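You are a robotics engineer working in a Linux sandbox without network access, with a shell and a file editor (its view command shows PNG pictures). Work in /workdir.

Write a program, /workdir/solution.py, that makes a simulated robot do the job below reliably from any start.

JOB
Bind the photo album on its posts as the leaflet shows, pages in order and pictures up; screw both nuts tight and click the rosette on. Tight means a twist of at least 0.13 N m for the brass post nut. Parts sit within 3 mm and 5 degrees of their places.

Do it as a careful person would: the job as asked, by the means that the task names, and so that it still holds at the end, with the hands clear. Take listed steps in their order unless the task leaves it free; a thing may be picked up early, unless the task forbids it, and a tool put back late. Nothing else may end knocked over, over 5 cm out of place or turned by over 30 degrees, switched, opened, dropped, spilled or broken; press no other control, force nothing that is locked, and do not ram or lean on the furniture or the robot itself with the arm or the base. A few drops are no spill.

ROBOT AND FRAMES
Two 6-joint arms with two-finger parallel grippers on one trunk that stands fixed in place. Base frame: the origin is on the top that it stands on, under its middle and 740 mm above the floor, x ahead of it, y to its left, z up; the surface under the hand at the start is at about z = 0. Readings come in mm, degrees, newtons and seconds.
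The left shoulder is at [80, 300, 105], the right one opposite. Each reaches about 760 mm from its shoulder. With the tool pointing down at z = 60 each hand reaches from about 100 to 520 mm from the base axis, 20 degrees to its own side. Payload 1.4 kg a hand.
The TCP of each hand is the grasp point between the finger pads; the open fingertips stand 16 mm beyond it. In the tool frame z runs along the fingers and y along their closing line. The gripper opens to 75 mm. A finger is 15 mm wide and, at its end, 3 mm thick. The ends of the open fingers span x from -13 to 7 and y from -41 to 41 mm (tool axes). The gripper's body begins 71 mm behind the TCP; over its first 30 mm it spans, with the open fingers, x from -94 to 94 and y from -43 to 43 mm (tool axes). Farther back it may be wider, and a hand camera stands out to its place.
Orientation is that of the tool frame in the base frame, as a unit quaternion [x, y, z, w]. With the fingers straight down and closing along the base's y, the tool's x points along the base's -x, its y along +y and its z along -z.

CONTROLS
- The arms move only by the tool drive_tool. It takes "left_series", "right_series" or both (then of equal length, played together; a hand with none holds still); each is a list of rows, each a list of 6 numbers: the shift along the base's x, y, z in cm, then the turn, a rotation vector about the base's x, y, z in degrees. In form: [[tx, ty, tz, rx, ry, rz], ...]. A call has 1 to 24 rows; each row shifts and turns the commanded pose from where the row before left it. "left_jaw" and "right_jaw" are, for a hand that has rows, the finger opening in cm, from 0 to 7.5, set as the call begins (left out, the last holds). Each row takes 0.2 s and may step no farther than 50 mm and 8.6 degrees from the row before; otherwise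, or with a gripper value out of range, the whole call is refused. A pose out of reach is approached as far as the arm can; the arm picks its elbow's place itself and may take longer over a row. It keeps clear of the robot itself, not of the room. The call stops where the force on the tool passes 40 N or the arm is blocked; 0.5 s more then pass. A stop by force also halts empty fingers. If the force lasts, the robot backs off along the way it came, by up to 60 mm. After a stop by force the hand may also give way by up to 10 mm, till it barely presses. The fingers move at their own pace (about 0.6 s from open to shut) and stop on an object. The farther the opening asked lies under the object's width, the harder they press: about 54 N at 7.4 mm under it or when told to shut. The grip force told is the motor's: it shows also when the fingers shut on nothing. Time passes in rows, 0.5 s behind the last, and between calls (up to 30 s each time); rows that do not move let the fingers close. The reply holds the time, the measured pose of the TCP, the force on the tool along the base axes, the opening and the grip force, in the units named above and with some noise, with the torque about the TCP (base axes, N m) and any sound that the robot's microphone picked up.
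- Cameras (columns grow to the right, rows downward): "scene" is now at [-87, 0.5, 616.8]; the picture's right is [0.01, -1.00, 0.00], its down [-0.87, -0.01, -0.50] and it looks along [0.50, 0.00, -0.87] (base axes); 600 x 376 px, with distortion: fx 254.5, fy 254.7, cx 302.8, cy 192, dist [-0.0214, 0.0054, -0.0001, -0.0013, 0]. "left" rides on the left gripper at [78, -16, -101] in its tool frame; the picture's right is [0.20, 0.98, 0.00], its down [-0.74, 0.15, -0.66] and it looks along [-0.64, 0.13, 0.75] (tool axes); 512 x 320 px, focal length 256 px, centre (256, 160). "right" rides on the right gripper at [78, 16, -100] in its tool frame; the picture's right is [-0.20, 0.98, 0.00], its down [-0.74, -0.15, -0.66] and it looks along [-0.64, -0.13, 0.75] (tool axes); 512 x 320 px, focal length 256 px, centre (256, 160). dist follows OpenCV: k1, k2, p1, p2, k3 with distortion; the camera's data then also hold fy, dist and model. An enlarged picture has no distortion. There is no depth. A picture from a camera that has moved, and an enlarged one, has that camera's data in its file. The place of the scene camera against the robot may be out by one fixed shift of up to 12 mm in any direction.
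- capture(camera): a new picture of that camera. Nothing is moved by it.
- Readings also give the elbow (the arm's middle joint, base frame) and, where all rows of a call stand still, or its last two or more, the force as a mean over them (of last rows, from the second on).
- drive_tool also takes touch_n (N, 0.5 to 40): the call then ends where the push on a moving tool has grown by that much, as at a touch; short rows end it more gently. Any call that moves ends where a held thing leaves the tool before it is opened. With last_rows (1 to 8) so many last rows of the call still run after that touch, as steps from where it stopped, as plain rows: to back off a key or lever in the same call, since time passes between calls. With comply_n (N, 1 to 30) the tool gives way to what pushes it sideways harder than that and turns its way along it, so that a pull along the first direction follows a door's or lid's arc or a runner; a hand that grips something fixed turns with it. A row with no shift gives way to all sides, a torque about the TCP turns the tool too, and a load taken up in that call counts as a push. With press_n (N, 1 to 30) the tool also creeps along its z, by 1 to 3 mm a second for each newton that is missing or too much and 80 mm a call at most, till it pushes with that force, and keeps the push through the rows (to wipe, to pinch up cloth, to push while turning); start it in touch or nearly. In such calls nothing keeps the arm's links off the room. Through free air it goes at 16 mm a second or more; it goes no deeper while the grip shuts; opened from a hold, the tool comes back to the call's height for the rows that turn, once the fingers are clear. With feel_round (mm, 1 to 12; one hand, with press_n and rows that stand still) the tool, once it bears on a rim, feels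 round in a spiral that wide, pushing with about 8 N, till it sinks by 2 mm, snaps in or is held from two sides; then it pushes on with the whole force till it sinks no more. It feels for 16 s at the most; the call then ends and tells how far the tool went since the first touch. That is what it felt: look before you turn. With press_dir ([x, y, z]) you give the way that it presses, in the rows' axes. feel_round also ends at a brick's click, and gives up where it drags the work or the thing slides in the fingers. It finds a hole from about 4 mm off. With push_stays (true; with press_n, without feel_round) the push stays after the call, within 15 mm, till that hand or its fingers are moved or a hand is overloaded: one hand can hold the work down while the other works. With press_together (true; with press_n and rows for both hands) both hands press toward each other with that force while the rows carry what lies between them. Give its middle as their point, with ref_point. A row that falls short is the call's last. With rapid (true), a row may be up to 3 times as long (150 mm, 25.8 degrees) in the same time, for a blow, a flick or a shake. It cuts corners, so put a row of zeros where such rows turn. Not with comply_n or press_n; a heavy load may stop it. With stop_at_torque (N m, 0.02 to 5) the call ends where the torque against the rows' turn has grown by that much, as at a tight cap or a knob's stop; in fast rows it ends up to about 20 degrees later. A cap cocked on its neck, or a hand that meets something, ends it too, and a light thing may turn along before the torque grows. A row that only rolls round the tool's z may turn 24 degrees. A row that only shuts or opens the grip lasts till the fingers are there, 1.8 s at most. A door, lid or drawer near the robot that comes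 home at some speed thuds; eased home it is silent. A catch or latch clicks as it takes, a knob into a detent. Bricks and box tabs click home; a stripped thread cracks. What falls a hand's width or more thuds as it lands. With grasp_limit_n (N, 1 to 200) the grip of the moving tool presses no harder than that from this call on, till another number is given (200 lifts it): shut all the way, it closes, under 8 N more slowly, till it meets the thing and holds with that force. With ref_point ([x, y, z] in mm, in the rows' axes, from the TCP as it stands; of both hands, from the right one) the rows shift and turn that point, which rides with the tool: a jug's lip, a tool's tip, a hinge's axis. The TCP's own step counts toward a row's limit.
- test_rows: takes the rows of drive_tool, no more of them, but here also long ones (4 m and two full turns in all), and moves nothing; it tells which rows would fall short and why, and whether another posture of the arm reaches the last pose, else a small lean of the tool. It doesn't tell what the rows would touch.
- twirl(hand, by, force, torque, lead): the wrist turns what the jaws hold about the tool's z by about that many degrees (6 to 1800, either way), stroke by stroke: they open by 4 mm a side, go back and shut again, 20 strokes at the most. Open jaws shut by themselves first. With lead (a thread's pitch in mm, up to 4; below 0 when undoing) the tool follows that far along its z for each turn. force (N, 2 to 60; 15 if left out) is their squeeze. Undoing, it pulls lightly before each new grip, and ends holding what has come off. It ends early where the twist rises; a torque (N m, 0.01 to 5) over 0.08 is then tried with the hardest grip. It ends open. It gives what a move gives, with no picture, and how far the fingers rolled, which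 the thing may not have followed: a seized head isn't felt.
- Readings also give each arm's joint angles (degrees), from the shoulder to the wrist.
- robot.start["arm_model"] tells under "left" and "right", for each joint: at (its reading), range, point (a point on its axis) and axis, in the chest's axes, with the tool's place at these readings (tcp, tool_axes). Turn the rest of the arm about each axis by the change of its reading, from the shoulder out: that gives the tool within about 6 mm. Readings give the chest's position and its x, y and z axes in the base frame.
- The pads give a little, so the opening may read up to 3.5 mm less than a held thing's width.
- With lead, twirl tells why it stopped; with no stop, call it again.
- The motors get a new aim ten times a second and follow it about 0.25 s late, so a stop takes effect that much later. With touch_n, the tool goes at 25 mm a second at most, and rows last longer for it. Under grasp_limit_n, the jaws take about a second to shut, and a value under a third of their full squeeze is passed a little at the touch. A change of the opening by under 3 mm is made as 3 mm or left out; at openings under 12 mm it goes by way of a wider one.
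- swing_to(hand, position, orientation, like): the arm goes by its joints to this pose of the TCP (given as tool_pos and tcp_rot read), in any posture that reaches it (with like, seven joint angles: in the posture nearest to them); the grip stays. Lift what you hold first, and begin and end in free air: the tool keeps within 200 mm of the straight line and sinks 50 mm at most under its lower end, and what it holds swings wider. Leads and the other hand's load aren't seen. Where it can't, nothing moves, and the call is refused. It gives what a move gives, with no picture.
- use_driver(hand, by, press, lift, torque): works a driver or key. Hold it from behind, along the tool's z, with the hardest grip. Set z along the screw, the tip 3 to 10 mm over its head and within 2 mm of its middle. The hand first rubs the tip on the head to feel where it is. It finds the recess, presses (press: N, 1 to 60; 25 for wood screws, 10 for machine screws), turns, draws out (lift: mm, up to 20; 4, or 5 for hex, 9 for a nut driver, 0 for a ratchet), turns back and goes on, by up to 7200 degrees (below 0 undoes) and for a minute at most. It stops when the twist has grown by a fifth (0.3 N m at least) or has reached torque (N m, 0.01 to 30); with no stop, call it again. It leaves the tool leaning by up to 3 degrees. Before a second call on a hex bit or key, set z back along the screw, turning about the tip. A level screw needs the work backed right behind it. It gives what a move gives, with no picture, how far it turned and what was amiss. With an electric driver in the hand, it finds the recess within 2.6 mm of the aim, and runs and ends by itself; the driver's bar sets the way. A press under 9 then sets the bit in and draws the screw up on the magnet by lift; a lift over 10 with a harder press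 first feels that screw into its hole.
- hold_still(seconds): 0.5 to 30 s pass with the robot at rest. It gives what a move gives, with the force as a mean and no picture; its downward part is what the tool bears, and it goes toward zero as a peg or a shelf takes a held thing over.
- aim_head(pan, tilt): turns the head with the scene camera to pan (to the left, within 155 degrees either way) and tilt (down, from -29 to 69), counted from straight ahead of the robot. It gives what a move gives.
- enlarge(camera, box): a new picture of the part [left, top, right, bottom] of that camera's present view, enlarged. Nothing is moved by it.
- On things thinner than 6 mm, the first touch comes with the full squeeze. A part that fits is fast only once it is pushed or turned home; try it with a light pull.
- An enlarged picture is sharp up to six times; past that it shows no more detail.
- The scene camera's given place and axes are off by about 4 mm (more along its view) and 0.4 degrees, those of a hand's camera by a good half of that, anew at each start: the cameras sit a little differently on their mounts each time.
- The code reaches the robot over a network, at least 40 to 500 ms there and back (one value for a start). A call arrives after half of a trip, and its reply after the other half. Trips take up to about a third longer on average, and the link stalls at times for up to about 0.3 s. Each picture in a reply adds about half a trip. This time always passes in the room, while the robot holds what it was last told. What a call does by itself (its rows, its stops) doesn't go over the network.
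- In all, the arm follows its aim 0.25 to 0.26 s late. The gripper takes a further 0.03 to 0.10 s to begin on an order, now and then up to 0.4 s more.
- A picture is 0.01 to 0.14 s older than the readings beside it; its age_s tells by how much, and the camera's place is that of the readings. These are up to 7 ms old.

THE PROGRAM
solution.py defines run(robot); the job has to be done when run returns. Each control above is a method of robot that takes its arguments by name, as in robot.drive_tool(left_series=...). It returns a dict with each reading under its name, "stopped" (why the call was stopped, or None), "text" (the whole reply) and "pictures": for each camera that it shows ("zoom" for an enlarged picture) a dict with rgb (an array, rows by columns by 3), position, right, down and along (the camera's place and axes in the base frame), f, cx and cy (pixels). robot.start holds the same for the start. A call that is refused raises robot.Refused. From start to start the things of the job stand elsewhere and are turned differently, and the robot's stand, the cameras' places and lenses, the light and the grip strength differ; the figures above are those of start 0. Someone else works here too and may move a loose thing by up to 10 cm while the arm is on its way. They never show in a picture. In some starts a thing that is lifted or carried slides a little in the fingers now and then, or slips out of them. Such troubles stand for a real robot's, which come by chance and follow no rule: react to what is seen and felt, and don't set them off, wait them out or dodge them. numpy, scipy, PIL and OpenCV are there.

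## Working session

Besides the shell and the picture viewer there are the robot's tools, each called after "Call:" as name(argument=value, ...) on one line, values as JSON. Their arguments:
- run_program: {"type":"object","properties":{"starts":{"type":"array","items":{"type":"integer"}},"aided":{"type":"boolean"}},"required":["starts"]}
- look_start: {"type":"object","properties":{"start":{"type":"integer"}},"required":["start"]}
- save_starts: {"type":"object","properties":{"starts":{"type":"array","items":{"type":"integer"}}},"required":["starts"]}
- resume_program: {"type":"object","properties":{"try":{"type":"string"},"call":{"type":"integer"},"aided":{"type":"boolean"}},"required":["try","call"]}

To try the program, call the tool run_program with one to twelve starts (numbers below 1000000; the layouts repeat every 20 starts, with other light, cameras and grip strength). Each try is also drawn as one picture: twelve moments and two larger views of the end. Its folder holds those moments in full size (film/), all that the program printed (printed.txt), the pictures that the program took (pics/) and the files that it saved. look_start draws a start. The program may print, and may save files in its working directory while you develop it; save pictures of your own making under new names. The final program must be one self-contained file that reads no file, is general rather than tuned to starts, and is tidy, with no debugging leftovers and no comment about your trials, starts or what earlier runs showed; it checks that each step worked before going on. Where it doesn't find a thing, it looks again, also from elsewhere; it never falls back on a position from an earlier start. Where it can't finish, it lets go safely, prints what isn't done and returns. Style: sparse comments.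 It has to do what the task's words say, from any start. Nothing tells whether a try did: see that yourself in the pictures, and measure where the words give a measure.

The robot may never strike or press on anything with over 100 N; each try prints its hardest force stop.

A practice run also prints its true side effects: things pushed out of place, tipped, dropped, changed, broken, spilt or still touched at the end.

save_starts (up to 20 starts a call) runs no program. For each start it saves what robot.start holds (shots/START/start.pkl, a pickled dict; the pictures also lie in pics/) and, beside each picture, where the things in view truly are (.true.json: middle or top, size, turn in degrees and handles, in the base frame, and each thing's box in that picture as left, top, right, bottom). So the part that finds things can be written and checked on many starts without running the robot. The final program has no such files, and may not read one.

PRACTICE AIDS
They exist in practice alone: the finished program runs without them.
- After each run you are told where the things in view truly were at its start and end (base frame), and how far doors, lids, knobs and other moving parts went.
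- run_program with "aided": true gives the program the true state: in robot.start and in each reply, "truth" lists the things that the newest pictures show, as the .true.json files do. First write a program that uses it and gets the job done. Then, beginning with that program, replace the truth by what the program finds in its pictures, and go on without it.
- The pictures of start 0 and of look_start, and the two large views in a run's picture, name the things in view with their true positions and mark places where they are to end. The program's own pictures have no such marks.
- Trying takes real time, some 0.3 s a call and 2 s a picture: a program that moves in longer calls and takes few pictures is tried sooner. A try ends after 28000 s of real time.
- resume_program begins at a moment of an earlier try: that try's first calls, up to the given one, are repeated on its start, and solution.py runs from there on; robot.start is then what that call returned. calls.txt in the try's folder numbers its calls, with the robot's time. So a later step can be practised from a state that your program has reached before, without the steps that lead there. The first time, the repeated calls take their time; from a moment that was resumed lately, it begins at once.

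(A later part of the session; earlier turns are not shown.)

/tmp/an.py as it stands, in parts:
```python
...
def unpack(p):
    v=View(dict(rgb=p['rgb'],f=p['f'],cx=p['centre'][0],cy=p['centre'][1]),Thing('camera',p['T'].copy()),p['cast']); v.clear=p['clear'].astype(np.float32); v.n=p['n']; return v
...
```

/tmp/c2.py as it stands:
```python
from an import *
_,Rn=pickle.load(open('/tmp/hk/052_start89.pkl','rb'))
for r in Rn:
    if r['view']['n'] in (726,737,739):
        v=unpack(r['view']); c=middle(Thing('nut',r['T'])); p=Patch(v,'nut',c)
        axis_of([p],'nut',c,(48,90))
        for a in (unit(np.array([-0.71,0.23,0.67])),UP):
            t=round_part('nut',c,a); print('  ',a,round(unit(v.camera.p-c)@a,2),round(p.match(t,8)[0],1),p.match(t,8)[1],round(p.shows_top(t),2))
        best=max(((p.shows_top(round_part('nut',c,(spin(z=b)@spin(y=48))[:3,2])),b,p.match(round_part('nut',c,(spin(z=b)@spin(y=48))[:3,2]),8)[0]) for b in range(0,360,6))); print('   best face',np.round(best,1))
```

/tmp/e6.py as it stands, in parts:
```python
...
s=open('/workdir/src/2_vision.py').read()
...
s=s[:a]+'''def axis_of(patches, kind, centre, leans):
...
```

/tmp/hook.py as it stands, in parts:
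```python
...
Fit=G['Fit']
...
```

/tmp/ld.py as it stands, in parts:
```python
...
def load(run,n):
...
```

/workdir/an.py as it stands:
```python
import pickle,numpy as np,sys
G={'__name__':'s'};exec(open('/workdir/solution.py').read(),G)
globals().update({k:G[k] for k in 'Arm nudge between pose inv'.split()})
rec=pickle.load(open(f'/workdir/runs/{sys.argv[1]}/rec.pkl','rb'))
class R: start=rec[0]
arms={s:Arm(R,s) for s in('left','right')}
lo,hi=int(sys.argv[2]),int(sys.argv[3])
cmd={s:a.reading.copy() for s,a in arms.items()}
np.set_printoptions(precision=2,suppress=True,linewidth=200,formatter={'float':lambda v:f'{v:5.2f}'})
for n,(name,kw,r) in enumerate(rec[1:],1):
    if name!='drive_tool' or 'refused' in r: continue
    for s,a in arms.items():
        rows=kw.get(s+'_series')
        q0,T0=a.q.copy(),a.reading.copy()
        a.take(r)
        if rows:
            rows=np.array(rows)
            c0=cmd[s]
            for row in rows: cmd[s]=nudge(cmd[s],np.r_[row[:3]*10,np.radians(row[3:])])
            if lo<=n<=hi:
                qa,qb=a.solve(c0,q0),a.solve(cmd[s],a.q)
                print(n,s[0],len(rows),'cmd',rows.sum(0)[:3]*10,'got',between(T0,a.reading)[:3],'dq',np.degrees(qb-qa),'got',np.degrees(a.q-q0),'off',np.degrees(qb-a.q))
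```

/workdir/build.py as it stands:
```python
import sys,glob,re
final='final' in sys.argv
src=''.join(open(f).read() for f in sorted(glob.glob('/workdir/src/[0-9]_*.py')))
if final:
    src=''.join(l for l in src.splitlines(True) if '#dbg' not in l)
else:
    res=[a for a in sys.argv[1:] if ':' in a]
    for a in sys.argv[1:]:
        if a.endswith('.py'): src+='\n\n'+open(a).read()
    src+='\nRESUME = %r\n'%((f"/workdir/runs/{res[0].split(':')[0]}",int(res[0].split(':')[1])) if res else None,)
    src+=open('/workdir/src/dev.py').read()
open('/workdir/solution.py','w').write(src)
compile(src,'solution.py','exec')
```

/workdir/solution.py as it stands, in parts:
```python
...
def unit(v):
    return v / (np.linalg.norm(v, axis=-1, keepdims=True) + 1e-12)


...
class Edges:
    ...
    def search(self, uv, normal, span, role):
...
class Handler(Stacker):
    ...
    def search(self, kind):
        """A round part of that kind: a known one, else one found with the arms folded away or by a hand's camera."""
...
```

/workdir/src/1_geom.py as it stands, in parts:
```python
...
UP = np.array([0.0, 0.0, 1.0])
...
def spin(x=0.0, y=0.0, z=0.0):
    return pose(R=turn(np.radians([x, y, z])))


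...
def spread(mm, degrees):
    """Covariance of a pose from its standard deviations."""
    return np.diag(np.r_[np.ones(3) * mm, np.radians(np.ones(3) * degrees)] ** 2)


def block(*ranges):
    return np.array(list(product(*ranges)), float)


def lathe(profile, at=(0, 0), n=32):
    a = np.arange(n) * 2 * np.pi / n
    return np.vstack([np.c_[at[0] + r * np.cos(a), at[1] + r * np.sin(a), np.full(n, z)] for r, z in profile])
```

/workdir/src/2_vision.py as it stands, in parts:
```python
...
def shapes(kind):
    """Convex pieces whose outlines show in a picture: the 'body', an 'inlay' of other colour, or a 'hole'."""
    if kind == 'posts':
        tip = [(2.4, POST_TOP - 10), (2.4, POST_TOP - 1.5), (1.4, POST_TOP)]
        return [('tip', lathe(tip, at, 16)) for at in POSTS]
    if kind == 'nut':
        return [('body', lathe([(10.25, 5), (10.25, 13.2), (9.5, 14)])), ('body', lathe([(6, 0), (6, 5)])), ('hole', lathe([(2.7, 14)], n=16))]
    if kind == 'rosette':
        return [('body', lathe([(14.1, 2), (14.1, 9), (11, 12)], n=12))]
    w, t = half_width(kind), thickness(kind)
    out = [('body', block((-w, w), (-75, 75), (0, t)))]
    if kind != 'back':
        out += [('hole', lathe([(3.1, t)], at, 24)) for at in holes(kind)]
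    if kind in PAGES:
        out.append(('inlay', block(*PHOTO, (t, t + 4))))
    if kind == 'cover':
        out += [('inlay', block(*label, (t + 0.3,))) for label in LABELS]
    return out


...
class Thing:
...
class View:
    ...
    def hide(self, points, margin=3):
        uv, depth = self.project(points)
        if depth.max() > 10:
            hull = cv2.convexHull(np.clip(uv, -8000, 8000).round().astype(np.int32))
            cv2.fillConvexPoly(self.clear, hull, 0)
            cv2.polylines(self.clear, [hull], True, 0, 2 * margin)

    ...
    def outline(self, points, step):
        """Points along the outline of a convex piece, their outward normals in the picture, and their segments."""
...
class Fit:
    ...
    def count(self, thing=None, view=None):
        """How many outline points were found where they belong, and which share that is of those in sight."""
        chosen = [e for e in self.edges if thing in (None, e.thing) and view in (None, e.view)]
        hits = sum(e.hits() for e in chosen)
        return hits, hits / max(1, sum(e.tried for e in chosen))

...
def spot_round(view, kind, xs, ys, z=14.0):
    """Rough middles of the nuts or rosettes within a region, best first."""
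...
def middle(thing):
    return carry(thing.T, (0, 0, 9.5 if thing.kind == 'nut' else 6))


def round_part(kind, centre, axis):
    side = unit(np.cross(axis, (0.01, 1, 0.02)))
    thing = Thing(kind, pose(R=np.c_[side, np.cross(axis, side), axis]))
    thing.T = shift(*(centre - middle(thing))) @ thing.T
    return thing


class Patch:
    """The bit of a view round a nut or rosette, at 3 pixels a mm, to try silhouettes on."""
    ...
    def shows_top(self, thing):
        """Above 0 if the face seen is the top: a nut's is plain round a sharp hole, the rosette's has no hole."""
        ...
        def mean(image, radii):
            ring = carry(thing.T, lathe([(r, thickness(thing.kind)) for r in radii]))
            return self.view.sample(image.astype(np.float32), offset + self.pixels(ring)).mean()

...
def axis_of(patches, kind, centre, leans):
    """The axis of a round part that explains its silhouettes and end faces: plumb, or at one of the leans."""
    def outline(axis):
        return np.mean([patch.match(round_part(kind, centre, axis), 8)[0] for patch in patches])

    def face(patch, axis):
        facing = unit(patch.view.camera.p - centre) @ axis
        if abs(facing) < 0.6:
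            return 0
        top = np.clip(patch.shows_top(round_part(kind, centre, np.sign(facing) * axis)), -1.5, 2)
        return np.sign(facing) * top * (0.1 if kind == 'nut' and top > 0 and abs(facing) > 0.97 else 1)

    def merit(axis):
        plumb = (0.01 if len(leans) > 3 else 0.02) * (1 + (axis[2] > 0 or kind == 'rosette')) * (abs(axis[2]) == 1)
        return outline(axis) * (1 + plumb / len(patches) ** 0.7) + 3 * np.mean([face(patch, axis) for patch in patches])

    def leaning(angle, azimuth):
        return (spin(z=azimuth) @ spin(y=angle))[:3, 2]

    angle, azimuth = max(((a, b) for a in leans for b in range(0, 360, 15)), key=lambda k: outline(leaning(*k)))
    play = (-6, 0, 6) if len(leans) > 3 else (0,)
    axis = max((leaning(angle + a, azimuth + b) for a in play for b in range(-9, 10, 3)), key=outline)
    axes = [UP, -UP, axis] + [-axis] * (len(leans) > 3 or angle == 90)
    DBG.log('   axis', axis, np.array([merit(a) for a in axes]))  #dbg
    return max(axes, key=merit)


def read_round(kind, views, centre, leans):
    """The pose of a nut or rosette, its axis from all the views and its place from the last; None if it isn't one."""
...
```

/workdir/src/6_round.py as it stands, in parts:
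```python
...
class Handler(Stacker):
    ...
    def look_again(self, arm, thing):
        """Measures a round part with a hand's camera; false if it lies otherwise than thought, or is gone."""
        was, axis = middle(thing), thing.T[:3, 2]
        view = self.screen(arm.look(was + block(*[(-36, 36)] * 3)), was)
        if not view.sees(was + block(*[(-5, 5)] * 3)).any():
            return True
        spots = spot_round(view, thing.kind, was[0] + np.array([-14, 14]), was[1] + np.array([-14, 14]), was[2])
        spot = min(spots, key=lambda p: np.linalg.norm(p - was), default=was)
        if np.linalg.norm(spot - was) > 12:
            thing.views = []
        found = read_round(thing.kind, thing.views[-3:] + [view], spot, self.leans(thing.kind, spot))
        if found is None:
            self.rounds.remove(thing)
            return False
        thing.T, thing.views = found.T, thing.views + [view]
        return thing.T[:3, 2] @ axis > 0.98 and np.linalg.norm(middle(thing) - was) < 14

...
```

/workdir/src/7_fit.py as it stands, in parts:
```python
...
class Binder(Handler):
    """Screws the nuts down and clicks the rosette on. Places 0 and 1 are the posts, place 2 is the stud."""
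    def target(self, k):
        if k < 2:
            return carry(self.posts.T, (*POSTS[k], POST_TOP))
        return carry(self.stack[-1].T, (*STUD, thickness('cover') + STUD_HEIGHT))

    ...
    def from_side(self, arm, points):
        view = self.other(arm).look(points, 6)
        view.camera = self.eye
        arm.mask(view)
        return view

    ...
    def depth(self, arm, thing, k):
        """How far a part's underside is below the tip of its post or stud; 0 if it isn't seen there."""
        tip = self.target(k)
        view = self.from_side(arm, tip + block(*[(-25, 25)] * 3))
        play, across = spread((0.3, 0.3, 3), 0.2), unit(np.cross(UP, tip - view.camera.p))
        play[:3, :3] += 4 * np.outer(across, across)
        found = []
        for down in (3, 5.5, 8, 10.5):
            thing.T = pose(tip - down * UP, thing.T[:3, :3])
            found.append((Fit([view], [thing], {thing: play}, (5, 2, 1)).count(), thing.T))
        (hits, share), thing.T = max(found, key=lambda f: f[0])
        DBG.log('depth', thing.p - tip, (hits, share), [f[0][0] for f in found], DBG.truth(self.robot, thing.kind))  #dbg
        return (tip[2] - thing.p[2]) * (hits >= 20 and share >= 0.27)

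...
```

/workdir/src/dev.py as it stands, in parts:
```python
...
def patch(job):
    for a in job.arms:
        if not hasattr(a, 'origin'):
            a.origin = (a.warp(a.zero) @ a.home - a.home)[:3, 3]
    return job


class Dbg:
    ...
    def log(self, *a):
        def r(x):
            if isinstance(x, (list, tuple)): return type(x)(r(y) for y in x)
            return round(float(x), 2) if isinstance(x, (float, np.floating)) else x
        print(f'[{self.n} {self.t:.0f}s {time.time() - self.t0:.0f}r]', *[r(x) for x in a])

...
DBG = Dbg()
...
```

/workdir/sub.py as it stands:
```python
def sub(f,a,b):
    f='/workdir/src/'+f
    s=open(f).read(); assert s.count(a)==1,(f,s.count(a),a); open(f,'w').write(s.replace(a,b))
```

```bash
cd /workdir; cp solution.py /tmp/sol_old.py; export PYTHONPATH=/workdir; python3 - <<'E'
from sub import sub
sub('2_vision.py','''    angle, azimuth = max(((a, b) for a in leans for b in range(0, 360, 15)), key=lambda k: outline(leaning(*k)))
    play = (-6, 0, 6) if len(leans) > 3 else (0,)
    axis = max((leaning(angle + a, azimuth + b) for a in play for b in range(-9, 10, 3)), key=outline)
''','''    areas = {(a, b): outline(leaning(a, b)) for a in leans for b in range(0, 360, 15)}
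    close = [k for k in sorted(areas, key=areas.get)[-6:] if areas[k] >= max(areas.values()) - 5]
    angle, azimuth = max(close, key=lambda k: merit(leaning(*k)))
    play = (-6, 0, 6) if len(leans) > 3 else (0,)
    axis = max((leaning(angle + a, azimuth + b) for a in play for b in range(-9, 10, 3)), key=outline)
''')
sub('6_round.py','''        spots = spot_round(view, thing.kind, was[0] + np.array([-14, 14]), was[1] + np.array([-14, 14]), was[2])
''','''        steep = unit(view.camera.p - was)[2] > 0.5
        spots = spot_round(view, thing.kind, was[0] + np.array([-14, 14]), was[1] + np.array([-14, 14]), was[2]) if steep else []
''')
E
python3 build.py; cd /tmp; python3 c2.py; time python3 cmp.py
```

```text
Traceback (most recent call last):
  File "/tmp/c2.py", line 1, in <module>
    from an import *
  File "/tmp/an.py", line 2, in <module>
    G={'__name__':'sol'};exec(compile(open('/workdir/solution.py').read(),'solution.py','exec'),G); globals().update({k:v for k,v in G.items() if k[0]!='_'})
                         ~~~~^^^^^^^^^^^^^^^^^^^^^^^^^^^^^^^^^^^^^^^^^^^^^^^^^^^^^^^^^^^^^^^^^^^^^
  File "solution.py", line 9, in <module>
    import cv2
ModuleNotFoundError: No module named 'cv2'
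Traceback (most recent call last):
  File "/tmp/cmp.py", line 1, in <module>
    from an import *
  File "/tmp/an.py", line 2, in <module>
    G={'__name__':'sol'};exec(compile(open('/workdir/solution.py').read(),'solution.py','exec'),G); globals().update({k:v for k,v in G.items() if k[0]!='_'})
                         ~~~~^^^^^^^^^^^^^^^^^^^^^^^^^^^^^^^^^^^^^^^^^^^^^^^^^^^^^^^^^^^^^^^^^^^^^
  File "solution.py", line 9, in <module>
    import cv2
ModuleNotFoundError: No module named 'cv2'

real	0m0.107s
user	0m0.172s
sys	0m0.012s
```

```bash
echo $PYTHONPATH; export PYTHONPATH=/workdir:$PYTHONPATH; cd /tmp; python3 c2.py; time python3 cmp.py
```

```text
[0 0s 0r]    axis [-0.04 -0.74  0.67] [178.77 184.82 182.17]
   [-0.71  0.23  0.67] 0.83 179.1 [-0.33  0.33] -1.88
   [0. 0. 1.] 0.86 176.2 [0. 0.] -1.56
   best face [  2.2 282.  176.7]
[0 0s 1r]    axis [-0.08  0.74  0.67] [167.24 170.52 163.19]
   [-0.71  0.23  0.67] 0.68 162.5 [-0.33  0.67] -2.52
   [0. 0. 1.] 0.99 163.7 [0. 0.] -1.01
   best face [  1.9 276.  162.4]
[0 0s 1r]    axis [ 0.15 -0.73  0.67] [164.52 168.48 161.35]
   [-0.71  0.23  0.67] 0.67 160.5 [-0.67  0.67] -2.46
   [0. 0. 1.] 0.99 161.9 [-0.33  0.33] -1.29
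   best face [  1.3 282.  161.3]
495 3
0 89 780 nut views 1  run [ 0.3  1.  -0. ] old [ 0.3  1.  -0. ] new [0.5 0.6 0.7]
1 89 802 nut views 1  run [0.5 0.5 0.7] old [ 0.4  0.9 -0. ] new [-1.  -0.3  0. ]
2 97 617 nut views 1  run [-1. -0. -0.] old [-0.5 -0.6  0.7] new [ 0.6 -0.8  0. ]
real	2m1.663s
user	3m48.031s
sys	0m0.537s
```

```bash
cd /workdir; python3 - <<'E'
from sub import sub
sub('2_vision.py','''    areas = {(a, b): outline(leaning(a, b)) for a in leans for b in range(0, 360, 15)}
    close = [k for k in sorted(areas, key=areas.get)[-6:] if areas[k] >= max(areas.values()) - 5]
    angle, azimuth = max(close, key=lambda k: merit(leaning(*k)))
''','''    angle, azimuth = max(((a, b) for a in leans for b in range(0, 360, 15)), key=lambda k: outline(leaning(*k)))
''')
sub('2_vision.py','''    DBG.log('   axis', axis, np.array([merit(a) for a in axes]))  #dbg
    return max(axes, key=merit)
''','''    if kind == 'nut':
        tipped = max((leaning(48, b) for b in range(0, 360, 5)), key=merit)
        if np.mean([face(patch, tipped) * (unit(patch.view.camera.p - centre) @ tipped > 0) for patch in patches]) > 1:
            axes[1] = tipped
    DBG.log('   axis', axes[1], axis, np.array([merit(a) for a in axes]))  #dbg
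    return max(axes, key=merit)
''')
E
python3 build.py; cd /tmp; python3 c2.py | grep axis; time python3 cmp.py
```

```text
[0 0s 0r]    axis [ 0.06 -0.74  0.67] [-0.71  0.23  0.67] [178.77 183.44 174.68]
[0 0s 1r]    axis [-0. -0. -1.] [-0.08  0.74  0.67] [167.24 170.52 163.19]
[0 0s 2r]    axis [-0. -0. -1.] [-0.04  0.74  0.67] [164.52 168.48 160.09]
495 1
0 89 726 nut views 1  run [-0. -0. -1.] old [-0. -0. -1.] new [ 0.1 -0.7  0.7]
real	3m16.716s
user	6m9.763s
sys	0m0.537s
```

```bash
cd /tmp; cat > c3.py <<'E'
from an import *
_,Rn=pickle.load(open('/tmp/hk/052_start89.pkl','rb'))
rs=[r for r in Rn if r['view']['n'] in (726,737,739)]
vs=[unpack(r['view']) for r in rs]
c=middle(Thing('nut',rs[0]['T']))
for k in (1,2,3):
    t=read_round('nut',vs[:k],c,(48,90)); c=middle(t)
for v in vs:
    p=Patch(v,'nut',c); print([round(p.shows_top(round_part('nut',c,(spin(z=b)@spin(y=48))[:3,2])),1) for b in range(260,305,5)])
E
python3 c3.py
```

```text
[0 0s 0r]    axis [ 0.06 -0.74  0.67] [-0.71  0.23  0.67] [178.77 183.44 174.68]
[0 0s 1r]    axis [ 0.06 -0.74  0.67] [-0.74  0.04  0.67] [178.48 182.6  174.29]
[0 0s 1r]    round nut [236.04 201.16  18.29] [ 0.06 -0.74  0.67] (57, 0.72) 176.62
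[0 0s 2r]    axis [-0. -0. -1.] [-0.73  0.15  0.67] [170.32 175.77 166.22]
[0 0s 3r]    axis [-0. -0. -1.] [-0.72  0.19  0.67] [168.82 174.57 164.42]
[0 0s 3r]    round nut [235.15 199.97  21.31] [ 0. -0. -1.] (43, 0.6) 164.15
[0 0s 4r]    axis [-0. -0. -1.] [-0.72  0.19  0.67] [165.1  171.16 161.3 ]
[0 0s 5r]    axis [-0. -0. -1.] [-0.71  0.23  0.67] [165.14 170.91 161.16]
[0 0s 5r]    round nut [235.24 199.5   21.6 ] [ 0. -0. -1.] (39, 0.57) 162.06
[np.float32(0.7), np.float32(1.2), np.float32(1.7), np.float32(2.3), np.float32(1.5), np.float32(1.4), np.float32(1.1), np.float32(0.8), np.float32(0.4)]
[np.float32(0.2), np.float32(0.6), np.float32(1.0), np.float32(2.2), np.float32(1.2), np.float32(1.1), np.float32(0.9), np.float32(0.6), np.float32(0.2)]
[np.float32(0.1), np.float32(1.3), np.float32(0.2), np.float32(0.4), np.float32(1.2), np.float32(1.1), np.float32(0.9), np.float32(0.6), np.float32(0.2)]
```

```bash
cd /workdir; python3 - <<'E'
from sub import sub
sub('2_vision.py','''        tipped = max((leaning(48, b) for b in range(0, 360, 5)), key=merit)
        if np.mean([face(patch, tipped) * (unit(patch.view.camera.p - centre) @ tipped > 0) for patch in patches]) > 1:
            axes[1] = tipped
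''','''        tipped = max((leaning(48, b) for b in range(0, 360, 5)), key=faces)
        DBG.log('   tipped', faces(tipped), faces(-UP))  #dbg
        if faces(tipped) > 1.2:
            axes[1] = tipped
''')
sub('2_vision.py','''    def merit(axis):
''','''    def faces(axis):
        return np.mean([face(patch, axis) for patch in patches])

    def merit(axis):
''')
sub('2_vision.py','''+ 3 * np.mean([face(patch, axis) for patch in patches])''','''+ 3 * faces(axis)''')
E
python3 build.py; cd /tmp; python3 c3.py | grep -v float; time python3 cmp.py
```

```text
[0 0s 0r]    tipped 2.0 1.5
[0 0s 0r]    axis [ 0.06 -0.74  0.67] [-0.71  0.23  0.67] [178.77 183.44 174.68]
[0 0s 1r]    tipped 2.0 1.5
[0 0s 1r]    axis [ 0.06 -0.74  0.67] [-0.74  0.04  0.67] [178.48 182.6  174.29]
[0 0s 1r]    round nut [236.04 201.16  18.29] [ 0.06 -0.74  0.67] (57, 0.72) 176.62
[0 0s 1r]    tipped 1.0 1.27
[0 0s 1r]    axis [-0. -0. -1.] [-0.73  0.15  0.67] [170.32 175.77 166.22]
[0 0s 2r]    tipped 1.0 1.26
[0 0s 2r]    axis [-0. -0. -1.] [-0.72  0.19  0.67] [168.82 174.57 164.42]
[0 0s 2r]    round nut [235.15 199.97  21.31] [ 0. -0. -1.] (43, 0.6) 164.15
[0 0s 3r]    tipped 0.63 1.25
[0 0s 3r]    axis [-0. -0. -1.] [-0.72  0.19  0.67] [165.1  171.16 161.3 ]
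[0 0s 4r]    tipped 0.67 1.25
[0 0s 4r]    axis [-0. -0. -1.] [-0.71  0.23  0.67] [165.14 170.91 161.16]
[0 0s 4r]    round nut [235.24 199.5   21.6 ] [ 0. -0. -1.] (39, 0.57) 162.06
495 1
0 89 726 nut views 1  run [-0. -0. -1.] old [-0. -0. -1.] new [ 0.1 -0.7  0.7]
real	2m39.094s
user	4m59.566s
sys	0m0.622s
```

```bash
cd /workdir; python3 - <<'E'
from sub import sub
sub('2_vision.py','''    if kind == 'nut':
        tipped = max((leaning(48, b) for b in range(0, 360, 5)), key=faces)
        DBG.log('   tipped', faces(tipped), faces(-UP))  #dbg
        if faces(tipped) > 1.2:
            axes[1] = tipped
''','')
sub('2_vision.py','''    def faces(axis):
        return np.mean([face(patch, axis) for patch in patches])

''','')
sub('2_vision.py','''+ 3 * faces(axis)''','''+ 3 * np.mean([face(patch, axis) for patch in patches])''')
sub('2_vision.py',"axes[1], axis, np","axis, np")
E
python3 build.py; diff solution.py /tmp/sol_old.py; cat src/5_flat.py
```

```text
1603,1604c1603
<         steep = unit(view.camera.p - was)[2] > 0.5
<         spots = spot_round(view, thing.kind, was[0] + np.array([-14, 14]), was[1] + np.array([-14, 14]), was[2]) if steep else []
---
>         spots = spot_round(view, thing.kind, was[0] + np.array([-14, 14]), was[1] + np.array([-14, 14]), was[2])


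class Stacker(Job):
    """Threads the flat parts on the posts. The scene camera and the idle hand's camera guide each one in."""

    def seat_height(self):
        return thickness('back') + sum(thickness(t.kind) for t in self.stack)

    def place(self, kind, z):
        """The pose of a part with its holes on the posts, its underside z above that of the back cover."""
        return self.posts.T @ shift(20.0 * (kind == 'spacer'), 0, z)

    def footing(self, kind):
        """How low the fingertips may go beside the next part: to the back cover's nest, the stack, or a photo."""
        return max(RAILS - MAT, self.seat_height() + 4 * (kind == 'spacer'))

    def grip_across(self, thing, plan, yaw, tilt, roll, offset):
        """A grip across a flat part's width that goes as deep as its surroundings allow: cost, pose on it, opening."""
        R, width, choices = spin(y=roll) @ pointing(yaw, tilt), 2 * half_width(thing.kind), []
        depth = min(4, SHOULDER - 3 - self.footing(thing.kind)) + abs(roll) * width / 200
        tips = carry(R, TIP)
        G = shift(-tips[:, 0].mean(), offset - tips[:, 1].mean(), -depth - tips[:, 2].min()) @ R
        for spare in (20, 10):
            opening = min(75, width + spare)
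            rise = max(0, 0.5 - self.clearance(plan, thing.T @ G, skin(opening)))
            cost = rise / 2 + 3 * max(0, rise - 5) + 20 / spare + abs(tilt) * (0.1 if tilt < 0 else 0.3) + abs(offset) * 0.15 + abs(roll)
            choices.append((cost, shift(z=min(rise, depth + 1)) @ G, opening))
        return min(choices, key=lambda c: c[0])

    def plan_flat(self, thing):
        """The best grip with which an arm can both take a flat part and thread it, as (arm, pose on it, opening)."""
        album = [self.place(thing.kind, z) for z in (POST_TOP + 16, self.seat_height() + 6)]
        plan, choices = self.heights(thing), []
        offsets = (0, -12, 12, -22, 22) + (() if thing.kind == 'spacer' else (-34, 34, -46, 46))
        ways = block((90, -90), (0, -10, -20, -28, 10, 20), (0, -5, 5), offsets)
        for cost, G, opening, yaw in sorted((self.grip_across(thing, plan, *way) + (way[0],) for way in ways), key=lambda c: c[0]):
            for arm in self.arms:
                score, room, q = cost + 2 * (yaw * arm.sign > 0) - 0.005 * arm.sign * thing.p[1], 8.0, None
                best = min((c[0] for c in choices), default=np.inf)
                for T in [thing.T, shift(z=24) @ thing.T] + album:
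                    if room >= 1 and score - room < best:
                        q = arm.solve(T @ G, q)
                        room = min(room, arm.room(q))
                if room >= 1 and score - room < best:
                    choices.append((score - room, arm, G, opening))
        if not choices:
            raise Trouble(f'the {thing.kind} part cannot be gripped where it lies')
        DBG.log('grips', thing.kind, choices[-1][1].side, choices[-1][0], choices[-1][2][:3, 3], heading(choices[-1][2]), 180 - lean(choices[-1][2]), choices[-1][3])  #dbg
        return choices[-1][1:]

    def lookout(self, arm):
        """A pose from which an arm's camera has the posts in sight from its own side."""
        middle = carry(self.posts.T, (20, 0, POST_TOP - 10))
        for azimuth, elevation, distance in ((110, 25, 400), (120, 23, 400), (125, 22, 380), (125, 22, 350), (135, 21, 350), (130, 21, 320)):
            T = arm.aimed(middle, arm.sign * azimuth, elevation, distance)
            if arm.room(arm.solve(T)) > 3:
                return T
        raise Trouble(f'the {arm.side} hand cannot watch the posts')

    def watch(self, arm):
        T = self.lookout(arm)
        if apart(arm.T, T)[0] > 20:
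            arm.travel(T, 75)
            arm.rest()
            self.locate(arm, arm.look())
            self.eye = Thing('camera', arm.T @ arm.seat())

    def make_way(self, arm, point):
        """Keeps the idle arm clear of work at a point: at its lookout if that is far enough, else folded away."""
        if np.linalg.norm((self.lookout(arm)[:3, 3] - point)[:2]) > 300:
            self.watch(arm)
        else:
            arm.park()

    def stereo(self, holder, points):
        watcher = self.other(holder)
        views = [self.head.look(points), watcher.look(points, 6)]
        views[1].camera = self.eye
        for view in views:
            holder.mask(view)
        return views

    def sight_posts(self, holder):
        """Ties the watching camera to the scene camera by the album. Hidden tips are told from the top part's holes."""
        watcher = self.other(holder)
        self.eye = Thing('camera', watcher.T @ watcher.seat())
        top = self.stack[-1] if self.stack else self.back
        views = self.stereo(holder, carry(self.posts.T, block((-32, 32), (-80, 80), (top.p[2] - MAT, POST_TOP + 10))))
        for view in views:
            for nut in (t for t in self.fitted + self.rounds if t.kind == 'nut'):
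                view.hide(nut.points(), 2)
        Fit(views, [top, self.posts], {self.eye: spread(3, 0.3), top: spread((1, 1, 1), 0.3), self.posts: spread((1, 1, 0.005), (0.005, 0.005, 0.5))}, (4, 2))
        fit = Fit(views, [top, self.posts], {self.eye: spread(2, 0.1), top: spread(2, 1), self.posts: spread((1, 1, 0.005), (0.005, 0.005, 0.5))}, (1.5, 1, 1))
        DBG.log('posts', self.posts.p, heading(self.posts.T), [fit.count(self.posts, v) for v in views], 'top', between(self.place(top.kind, 0), top.T) * DEG, [fit.count(top, v) for v in views])  #dbg
        if not all(fit.holds(self.posts, view, 12, 0.4) for view in views):
            if not all(fit.holds(top, view, 60, 0.35) for view in views):
                raise Trouble('the album is not in sight')
            self.posts.T = shift(z=self.posts.p[2] - top.p[2]) @ level(top.T) @ inv(self.place(top.kind, 0)) @ self.posts.T

    def refind(self, arm, thing):
        """Measures a loose flat part with the hand's camera, and with the scene camera too if it is off its rails."""
        view = arm.look()
        self.locate(arm, view, thing)
        was = thing.T  #dbg
        if thing.astray:
            above = self.head.look(around(thing, 12))
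            arm.mask(above)
            Fit([view, above], [thing], {thing: spread(5, 5)}, (6, 3, 1.5))
        fit = Fit([view], [thing], {thing: spread((3, 3, 1), (0.3, 0.3, 2))}, (6, 3, 1.5, 1))
        DBG.log('refind', thing.kind, between(was, thing.T) * DEG, fit.count(), fit.edges[0].holes)  #dbg
        if not fit.holds(hits=50, share=0.5):
            raise Trouble(f'the {thing.kind} part has moved')

    def pick(self, thing):
        kind = thing.kind
        for _ in range(1 + thing.astray):
            arm, G, opening = self.plan_flat(thing)
            high = arm.within_reach(shift(z=max(20, MAT + POST_TOP + 16 - thing.p[2])) @ thing.T @ G)
            self.make_way(self.other(arm), thing.p)
            arm.travel(high, opening)
            self.refind(arm, thing)
        arm.move(shift(z=18) @ thing.T @ G)
        self.refind(arm, thing)
        arm.move(thing.T @ G, pace=8, within=1.2)
        DBG.log('at grip', between(thing.T @ G, arm.T) * DEG, arm.force)  #dbg
        if apart(arm.T, thing.T @ G)[0] > 5:
            raise Trouble(f'the fingers do not get round the {kind} part')
        if not arm.grip(thing, 2 * half_width(kind)):
            arm.jaw(opening)
            raise Trouble(f'the grip missed the {kind} part')
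        if thing in self.loose:
            self.loose.remove(thing)
            self.berth = thing.T
        self.hold = inv(arm.T) @ thing.T
        arm.source = self.berth @ inv(self.hold)
        arm.slide(np.r_[0, 0, 20, 0, 0, 0], pace=10)
        arm.move(high, pace=20)
        return arm

    def in_hand(self, arm, thing):
        view = arm.look()
        thing.T = arm.T @ self.hold
        fit = Fit([view], [thing], {thing: spread(3, 3)}, (6, 3, 1.5, 1))
        DBG.log('in hand', between(arm.T @ self.hold, thing.T) * DEG, fit.count(), arm.gap)  #dbg
        if not fit.holds(hits=40, share=0.45):
            raise Trouble(f'the {thing.kind} part is askew in the fingers')
        self.hold = inv(arm.T) @ thing.T

    def track(self, arm, thing, rough):
        """Measures the held part with both watching cameras, and corrects the hand's pose by it."""
        for _ in range(3):
            thing.T = arm.T @ self.hold
            views = self.stereo(arm, around(thing, 8))
            fit = Fit(views, [thing], {thing: spread(3, 2)}, (5, 2.5, 1.2, 1) if rough else (2.5, 1.2, 1))
            DBG.log('   track', between(arm.T @ self.hold, thing.T) * DEG, [fit.count(thing, v) for v in views], 'sd', np.sqrt(np.diag(fit.covariance(thing))) * DEG)  #dbg
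            if all(fit.holds(thing, view, *((15, 0.12) if rough else (30, 0.4))) for view in views) and fit.holds(hits=70, share=0.33):
                arm.fix = thing.T @ inv(arm.T @ self.hold) @ arm.fix
                return
            arm.rest()
            rough = True
        raise Trouble(f'the {thing.kind} part is not seen in the fingers')

    def misses(self, thing):
        """Each hole's place against its post's tip."""
        local = carry(inv(self.posts.T) @ thing.T, np.c_[holes(thing.kind), np.zeros(2)])
        return local - np.c_[POSTS, [POST_TOP] * 2]

    def insert(self, arm, thing):
        """Lines the holes up over the tips and lowers the part in measured steps till the fingers are at the stack.
        It sways past the shoulders under the threads. Where it catches it is lifted a little and centred again."""
        aim, stride, tolerance, catches = None, 99, 0.9, 0
        for _ in range(60):
            self.track(arm, thing, abs(stride) > 8)
            miss = self.misses(thing)
            off, z = np.linalg.norm(miss[:, :2], axis=1).max(), miss[:, 2] + POST_TOP
            tips = carry(inv(self.hold), fingertips(arm.gap))[:, 2].min()
            floor = min(self.footing(thing.kind) + 2 - min(tips, 0), SHOULDER - 4.5)
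            lag = 0 if aim is None or z.min() > POST_TOP + 0.5 else z.mean() - aim
            caught, on, past = lag > 2.2, z.max() < POST_TOP - 1.5, z.max() < SHOULDER - (1.8 if catches < 6 else -1)
            DBG.log('miss', miss.ravel(), lean(thing.T), arm.force, 'sent', (aim or 0) - POST_TOP, 'floor', floor - POST_TOP, 'CAUGHT' * int(caught))  #dbg
            if past and (caught or z.mean() <= floor + 2.2):
                return arm.slide(np.r_[0, 0, lag * caught, 0, 0, 0])
            aim, gain, sway = None, 0.8, 0
            if caught:
                catches, stride = catches + 1, lag + 3.5
            elif off < (2 if on else tolerance) and z.max() < POST_TOP + 4.5 and np.ptp(z) < 3:
                if past:
                    aim = max(floor, z.mean() - 15)
                elif z.max() < POST_TOP - 3.8:
                    aim, sway = SHOULDER - 4.5, 2.0
                else:
                    aim, sway = min(z.mean(), POST_TOP + 1) - 6, 1.5 * (catches > 0)
                gain, stride = 0.6, aim - z.mean()
            else:
                height = z.mean() if on else POST_TOP + (6 if off > 2 or z.max() > POST_TOP + 10 else 2.5)
                gain, tolerance, stride = 1.0 if off > 2 else 0.8, min(tolerance + 0.1, 1.5), height - z.mean()
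            d = between(arm.T, self.place(thing.kind, z.mean()) @ inv(self.hold)) * [gain, gain, 1, 0.9, 0.9, gain] + np.r_[0, 0, stride, 0, 0, 0]
            if sway:
                arm.sway(d, sway, catches)
            else:
                arm.slide(d, pace=3 if abs(stride) < 8 else 5)
            if catches > 9:
                break
        raise Trouble(f'the {thing.kind} part does not go on the posts')

    def beside(self, arm, T):
        return arm.within_reach(shift(0, 150 * arm.sign, self.posts.p[2] + POST_TOP + 35 - T[2, 3]) @ T)

    def thread(self, arm, thing):
        ready = self.place(thing.kind, POST_TOP + 16)
        arm.move(self.beside(arm, ready @ inv(self.hold)), pace=30)
        self.watch(self.other(arm))
        self.in_hand(arm, thing)
        self.sight_posts(arm)
        arm.move(ready @ inv(self.hold), pace=25)
        self.insert(arm, thing)
        arm.release()
        arm.move(shift(z=self.posts.p[2] + POST_TOP + 18 - thing.p[2]) @ arm.T)

    def hanging(self, arm, kind):
        """The next part as both watching cameras see it on the posts, or None."""
        views = self.stereo(arm, carry(self.posts.T, block((-32, 32), (-80, 80), (0, POST_TOP + 10))))
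        best, most = None, 0
        for z in np.arange(self.seat_height(), POST_TOP, 6):
            thing = Thing(kind, self.place(kind, z))
            fit = Fit(views, [thing], {thing: spread((1, 1, 3), (2, 1 if kind == 'spacer' else 4, 0.5))}, (4, 2, 1))
            DBG.log('hanging', z - self.seat_height(), between(self.place(kind, self.seat_height()), thing.T) * DEG, [fit.count(thing, v) for v in views])  #dbg
            fits = fit.holds(thing, views[0], 50, 0.4) and fit.holds(hits=max(110, most), share=0.45)
            if fits and np.abs(self.misses(thing)[:, :2]).max() < 4.5 and views[0].shows(thing):
                best, most = thing, fit.count()[0]
        return best

    def tamp(self, thing):
        """Wipes a part that hangs on the posts to and fro with the shut fingertips, so that it centres and sinks."""
        arm, miss = self.nearer(self.posts), self.misses(thing)
        z = miss[:, 2] + POST_TOP
        self.watch(self.other(arm))
        y = np.clip(10 * (z[1] - z[0]), -20, 20)
        T = self.posts.T @ shift(21.5, y, z.max() + thickness(thing.kind) + 5) @ pointing(-90 * arm.sign, -10) @ shift(2, 0, -FINGERTIP)
        arm.travel(arm.above(T), 0)
        self.locate(arm, arm.look())
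        arm.move(T, within=1.5)
        toward = unit(-miss.mean(0) * [1, 1, 0])
        way = np.vstack([np.outer([0, 0, 0, 2, 4, 6, 4, 2, 0, -2, -4, -2], toward), np.outer([0, 2, 4, 2, 0, -2, -4, -2, 0], np.cross(UP, toward))])
        arm.follow(np.c_[way, 0 * way], press_n=3, press_dir=[0, 0, -1])
        DBG.log('tamp', between(T, arm.T) * DEG, arm.force)  #dbg
        arm.slide(np.r_[0, 0, 25, 0, 0, 0])
        arm.rise()
        return arm

    def seated(self, arm, kind):
        """Tells whether the next part is on the stack. One that hangs on the posts is pushed down or threaded anew."""
        for attempt in range(5):
            arm.travel(self.beside(arm, self.posts.T @ pointing(-90 * arm.sign)), 75)
            self.watch(self.other(arm))
            thing = self.hanging(arm, kind)
            if thing is None:
                return False
            height = self.misses(thing)[:, 2].max() + POST_TOP
            if height - self.seat_height() < 2.8:
                thing.T = self.place(kind, self.seat_height())
                self.stack.append(thing)
                return True
            if attempt % 2 and height > SHOULDER - 2 and lean(thing.T) < 8:
                self.placer = arm = self.pick(thing)
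                self.thread(arm, thing)
            else:
                self.placer = arm = self.tamp(thing)
        raise Trouble(f'the {kind} part sticks on the posts')

    def next_part(self, kind):
        known = [t for t in self.loose if t.kind == kind]
        if not known:
            raise Trouble(f'no {kind} part is to be seen')
        return min(known, key=lambda t: (not t.astray, t.p[0]))

    def add(self, kind):
        arm = next((arm for arm in self.arms if arm.load), None)
        if arm is None and self.disturbed:
            if self.placer and self.seated(self.placer, kind):
                return
            self.review()
        self.placer = arm = arm or self.pick(self.next_part(kind))
        self.thread(arm, arm.load)
        if not self.seated(arm, kind):
            raise Trouble(f'the {kind} part is not on the posts')
```

```bash
cd /workdir; cat replay.py | head -70; for r in runs/052_*; do echo "$r: $(grep -h '] depth' $r/log.txt | sed -E 's/^\[([0-9]+)[^]]*\] depth \[ *[-0-9.]+ +[-0-9.]+ +([-0-9.]+) *\].*/\1:\2/' | tr '\n' ' ')"; done
```

```text
"""replay.py RUNDIR [upto] [old] [from=STATE_RUNDIR:N]"""
import sys,pickle,os,shutil
run=sys.argv[1];d=f'/workdir/runs/{run}'
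src=open(d+'/solution.py' if 'old' in sys.argv else '/workdir/solution.py').read()
G={'__name__':'sol'};exec(compile(src,'solution.py','exec'),G)
old=pickle.load(open(d+'/rec.pkl','rb'))
nums=[int(a) for a in sys.argv[2:] if a.isdigit()]
fr=[a[5:] for a in sys.argv if a.startswith('from=')]
if fr:
    r,_,n=fr[0].rpartition(':');G['RESUME']=(f'/workdir/runs/{r or run}',int(n))
elif 'old' not in sys.argv: G['RESUME']=None
shutil.rmtree('/tmp/ov',ignore_errors=True);os.makedirs('/tmp/ov')
G['DBG'].draw='/tmp/ov'
class R:
    class Refused(Exception):pass
    def __getattr__(s,n): raise SystemExit('end of record')
G['_run'](G['Recorder'](R(),old,min([len(old)-1]+nums)))
runs/052_start80: 650:-7.14 666:-8.72 680:-10.07 716:-10.97 
runs/052_start81: 735:-7.76 751:-8.97 769:-10.23 803:-12.51 863:-7.46 880:-8.86 898:-10.21 937:-11.22 999:-6.24 
runs/052_start82: 789:-8.12 805:-9.4 821:-10.59 864:-11.98 913:-7.39 932:-8.32 947:-9.5 981:-11.42 1040:-7.14 
runs/052_start84: 602:-6.96 619:-8.21 637:-9.53 677:-10.35 752:-6.38 768:-7.63 786:-8.79 818:-10.14 891:-6.79 
runs/052_start85: 614:-6.75 629:-8.12 644:-9.48 681:-10.74 735:-6.48 749:-7.59 763:-8.76 793:-10.16 837:-6.68 
runs/052_start86: 
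runs/052_start87: 683:-6.78 699:-7.98 717:-9.34 754:-10.51 817:-7.39 834:-8.61 852:-9.8 887:-11.09 932:-6.11 
runs/052_start89: 646:-6.94 662:-8.05 678:-10. 708:-10.88 905:-7.1 919:-8.8 933:-10.35 965:-11.71 1022:-7.05 
runs/052_start90: 778:-5.15 796:-6.29 812:-7.41 847:-8.78 861:-10.25 882:-10.41 977:-6.27 991:-7.22 1009:-8.41 1042:-9.55 1142:-5.53 
runs/052_start94: 
runs/052_start97: 693:-7.45 708:-8.59 722:-9.81 757:-11.19 806:-6.92 822:-7.83 837:-8.91 869:-11.1 922:-6.09 
runs/052_start98: 673:-7.16 692:-8.42 708:-9.71 745:-11.35 981:-7.62 997:-8.74 1013:-10. 1046:-11.45 1284:-6.62 
```

```bash
cd /workdir; python3 - <<'E'
from sub import sub
sub('7_fit.py','''        view = self.from_side(arm, tip + block(*[(-25, 25)] * 3))
        play, across''','''        view = self.from_side(arm, tip + block(*[(-25, 25)] * 3))
        view.camera, clear = Thing('camera', self.eye.T), view.clear.copy()
        for j in range(k + 1):
            view.hide(self.target(j) + lathe([(16, -11), (16, 12)]))
        fit = Fit([view], [self.stack[-1]], {view.camera: spread((3, 3, 0.05), 0.01)}, (4, 2, 1))
        DBG.log('   slid', view.camera.p - self.eye.p, fit.count())  #dbg
        view.clear = clear
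        play, across''')
E
python3 build.py; cat /tmp/hook.py; cat src/dev.py | sed -n 1,132p | grep -n "class Recorder" -A40 | head -70
```

```text
"""hook.py RUN : replays from the state before the first nut with the run's own code, and stores anchor inputs and round patches"""
import sys,pickle,os,re,copy,io,contextlib
run=sys.argv[1];d=f'/workdir/runs/{run}'
G={'__name__':'sol'};exec(compile(open(d+'/solution.py').read(),'solution.py','exec'),G)
old=pickle.load(open(d+'/rec.pkl','rb'))
log=open(d+'/log.txt').read()
first=re.search(r'plan nut',log)
if not first: sys.exit()
n=int(re.findall(r'SAVED (\d+)',log[:first.start()])[-1])
G['RESUME']=(d,n)
G['DBG'].draw='/tmp/none'; G['Dbg'].fit=lambda *a:None
np=G['np']
def pack(v): return dict(rgb=v.rgb.astype('u1'),f=v.f,centre=v.centre,T=v.camera.T.copy(),cast=np.array(v.cast),clear=v.clear>0.5,n=getattr(v,'n',0))
A=[];Rn=[]
Fit=G['Fit']
class F2(Fit):
    def __init__(s,views,things,free,*a):
        name=sys._getframe(1).f_code.co_name
        if name=='anchor':
            fr=sys._getframe(1).f_locals; arm=fr['arm']; job=fr['self']
            A.append(dict(view=pack(views[0]),things=[(t.kind,t.T.copy()) for t in things],held=(arm.load.kind,arm.T@job.hold) if arm.load else None))
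        super().__init__(views,things,free,*a)
G['Fit']=F2
rr=G['read_round']
def r2(kind,views,centre,leans):
    t=rr(kind,views,centre,leans)
    if t is not None: Rn.append(dict(kind=kind,view=pack(views[-1]),T=t.T.copy(),nviews=len(views),scene=views[-1].camera.p[2]>500))
    return t
G['read_round']=r2
class R:
    class Refused(Exception):pass
    def __getattr__(s,n): raise SystemExit('end of record')
import signal
def _to(*a): raise SystemExit("time")
signal.signal(signal.SIGALRM,_to); signal.alarm(420)
try:
    with contextlib.redirect_stdout(io.StringIO()): G['_run'](G['Recorder'](R(),old,len(old)-1))
except (SystemExit,TimeoutError) as e: print(run,e)
os.makedirs('/tmp/hk',exist_ok=True); pickle.dump((A,Rn),open(f'/tmp/hk/{run}.pkl','wb')); print(run,len(A),len(Rn))
85:class Recorder:
86-    def __init__(self, robot, old=None, upto=0):
87-        self.robot, self.Refused = robot, robot.Refused
88-        self.old, self.upto = old, upto
89-        self.start = old[0] if old else robot.start
90-        self.calls = [self.start]
91-
92-    def __getattr__(self, name):
93-        def call(**kw):
94-            DBG.n += 1
95-            if DBG.n <= self.upto:
96-                was, _, r = self.old[DBG.n]
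97-                if was != name: raise SystemExit(f'replay out of step at {DBG.n}: {was} vs {name}')
98-                if r.get('pictures'):
99-                    r = dict(r, pictures={c: dict(p, rgb=cv2.imdecode(p['rgb'], 1)) for c, p in r['pictures'].items()})
100-            else:
101-                try:
102-                    r = getattr(self.robot, name)(**kw)
103-                except self.Refused as e:
104-                    r = {'refused': str(e)}
105-            DBG.t = r.get('time_s', DBG.t)
106-            s = dict(r)
107-            if r.get('pictures'):
108-                s['pictures'] = {c: dict(p, rgb=cv2.imencode('.png', p['rgb'])[1]) for c, p in r['pictures'].items()} if DBG.draw is None else None
109-            self.calls.append((name, kw, s))
110-            if 'refused' in r:
111-                DBG.log('REFUSED', name, r['refused']); raise self.Refused(r['refused'])
112-            return r
113-        return call
114-
115-
116-_run = run
117-def run(robot):
118-    import io, sys
119-    old = pickle.load(open(RESUME[0] + '/rec.pkl', 'rb')) if RESUME else None
120-    rec = Recorder(robot, old, RESUME[1] if RESUME else 0)
121-    out, buf = sys.stdout, io.StringIO()
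122-    sys.stdout = buf
123-    t = time.time()
124-    try:
125-        _run(rec)
```

```bash
cd /tmp; cat > hd.py <<'E'
import sys,pickle,os,re,copy,io,contextlib
run=sys.argv[1];d=f'/workdir/runs/{run}'
G={'__name__':'sol'};exec(compile(open(d+'/solution.py').read(),'solution.py','exec'),G)
old=pickle.load(open(d+'/rec.pkl','rb'))
log=open(d+'/log.txt').read()
first=re.search(r'plan nut',log)
if not first: sys.exit()
n=int(re.findall(r'SAVED (\d+)',log[:first.start()])[-1])
G['RESUME']=(d,n)
G['DBG'].draw='/tmp/none'; G['Dbg'].fit=lambda *a:None
np=G['np']
def pack(v): return dict(rgb=v.rgb.astype('u1'),f=v.f,centre=v.centre,T=v.camera.T.copy(),cast=np.array(v.cast),clear=v.clear>0.5,n=G['DBG'].n)
B=G['Binder']; fs=B.from_side; dp=B.depth; D=[]
def from_side(s,*a):
    v=fs(s,*a); from_side.v=pack(v); return v
def depth(s,arm,thing,k):
    T=thing.T.copy(); r=dp(s,arm,thing,k)
    D.append(dict(view=from_side.v,kind=thing.kind,T=T,k=k,cover=s.stack[-1].T.copy(),tips=[s.target(j) for j in range(3)],old=r)); return r
B.from_side=from_side; B.depth=depth
class R:
    class Refused(Exception):pass
    def __getattr__(s,n): raise SystemExit('end of record')
import signal
def _to(*a): raise SystemExit("time")
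signal.signal(signal.SIGALRM,_to); signal.alarm(420)
try:
    with contextlib.redirect_stdout(io.StringIO()): G['_run'](G['Recorder'](R(),old,len(old)-1))
except (SystemExit,TimeoutError) as e: print(run,e)
os.makedirs('/tmp/hd',exist_ok=True); pickle.dump(D,open(f'/tmp/hd/{run}.pkl','wb')); print(run,len(D))
E
mkdir -p /tmp/w1; cd /tmp/w1; time (for s in 81 82 84 85 87 90 97 98; do echo 052_start$s; done | xargs -P2 -n1 python3 /tmp/hd.py)
```

```text
052_start81 9
052_start82 9
052_start85 9
052_start84 9
052_start87 9
052_start90 11
052_start97 9
052_start98 9
real	3m0.677s
user	4m48.261s
sys	0m2.404s
```

```bash
cd /tmp; cat > hd2.py <<'E'
from an import *
import io,contextlib,types
for f in sorted(glob.glob('/tmp/hd/*.pkl')):
    out=[]
    for r in pickle.load(open(f,'rb')):
        v=unpack(r['view']); eye=Thing('camera',v.camera.T.copy())
        job=types.SimpleNamespace(target=lambda j:r['tips'][j],from_side=lambda *a:v,eye=eye,stack=[Thing('cover',r['cover'])],robot=None)
        buf=io.StringIO()
        with contextlib.redirect_stdout(buf):
            DBG.truth=lambda *a:''
            new=Binder.depth(job,None,Thing(r['kind'],r['T']),r['k'])
        out.append(f"{r['old']:.1f}>{new:.1f}[{np.linalg.norm(v.camera.p-eye.p):.1f} {buf.getvalue().split('(')[1].split(')')[0]}]")
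    print(f[-6:-4],' '.join(out))
E
python3 hd2.py
```

```text
81 7.8>7.3[1.5 62, 0.28] 9.0>8.7[1.7 61, 0.28] 10.2>9.9[1.8 62, 0.28] 12.5>11.3[3.1 235, 0.76] 7.5>7.2[3.5 131, 0.88] 8.9>8.5[4.4 124, 0.87] 10.2>9.8[4.8 125, 0.87] 11.2>10.8[4.8 136, 0.86] 6.2>6.4[2.0 186, 0.94]
82 8.1>7.9[1.0 61, 0.27] 9.4>9.4[0.7 61, 0.27] 10.6>10.7[1.3 62, 0.28] 12.0>12.2[3.1 215, 0.68] 7.4>7.1[2.1 131, 0.89] 8.3>8.2[2.4 132, 0.89] 9.5>9.5[2.4 137, 0.92] 11.4>10.7[2.5 145, 0.92] 7.1>6.6[1.7 169, 0.82]
84 7.0>7.4[1.8 63, 0.28] 8.2>8.8[2.5 62, 0.29] 9.5>10.1[2.6 61, 0.27] 10.3>11.2[4.0 242, 0.77] 6.4>6.6[2.3 131, 0.87] 7.6>7.8[3.0 128, 0.85] 8.8>9.0[3.3 128, 0.87] 10.1>10.2[3.4 120, 0.76] 6.8>6.6[1.3 193, 0.89]
85 6.8>7.1[2.9 62, 0.27] 8.1>8.6[3.6 63, 0.3] 9.5>9.9[3.9 62, 0.28] 10.7>11.4[4.7 274, 0.86] 6.5>7.0[3.1 113, 0.8] 7.6>8.2[3.7 108, 0.78] 8.8>9.4[4.2 112, 0.79] 10.2>10.5[3.7 136, 0.88] 6.7>6.5[1.1 191, 0.85]
87 6.8>7.2[2.2 62, 0.28] 8.0>8.6[2.8 61, 0.29] 9.3>9.9[2.6 63, 0.29] 10.5>11.3[3.9 244, 0.78] 7.4>7.0[2.4 132, 0.91] 8.6>8.3[2.9 129, 0.9] 9.8>9.5[3.4 123, 0.85] 11.1>10.6[3.9 140, 0.88] 6.1>6.3[1.7 166, 0.79]
90 5.1>6.7[3.5 61, 0.28] 6.3>8.1[3.9 61, 0.29] 7.4>8.7[2.9 56, 0.28] 8.8>11.3[5.5 217, 0.7] 10.3>10.3[0.9 265, 0.82] 10.4>10.3[0.7 273, 0.9] 6.3>6.8[2.1 140, 0.98] 7.2>8.0[3.4 142, 0.99] 8.4>9.2[3.8 134, 0.98] 9.5>10.4[4.0 145, 0.92] 5.5>6.2[2.1 199, 0.92]
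97 7.4>7.4[2.3 62, 0.29] 8.6>8.9[2.8 61, 0.28] 9.8>10.2[3.0 61, 0.27] 11.2>11.6[4.5 261, 0.82] 6.9>7.0[1.9 139, 0.91] 7.8>8.2[2.5 134, 0.89] 8.9>9.4[3.0 128, 0.86] 11.1>10.6[2.1 140, 0.9] 6.1>6.3[1.8 192, 0.93]
98 7.2>7.5[1.7 149, 0.69] 8.4>8.8[1.2 63, 0.3] 9.7>10.1[1.3 63, 0.28] 11.3>11.5[1.8 233, 0.75] 7.6>7.1[1.4 133, 0.92] 8.7>8.4[1.3 129, 0.89] 10.0>9.6[1.4 130, 0.91] 11.5>10.8[1.8 144, 0.92] 6.6>6.4[1.2 193, 0.93]
```

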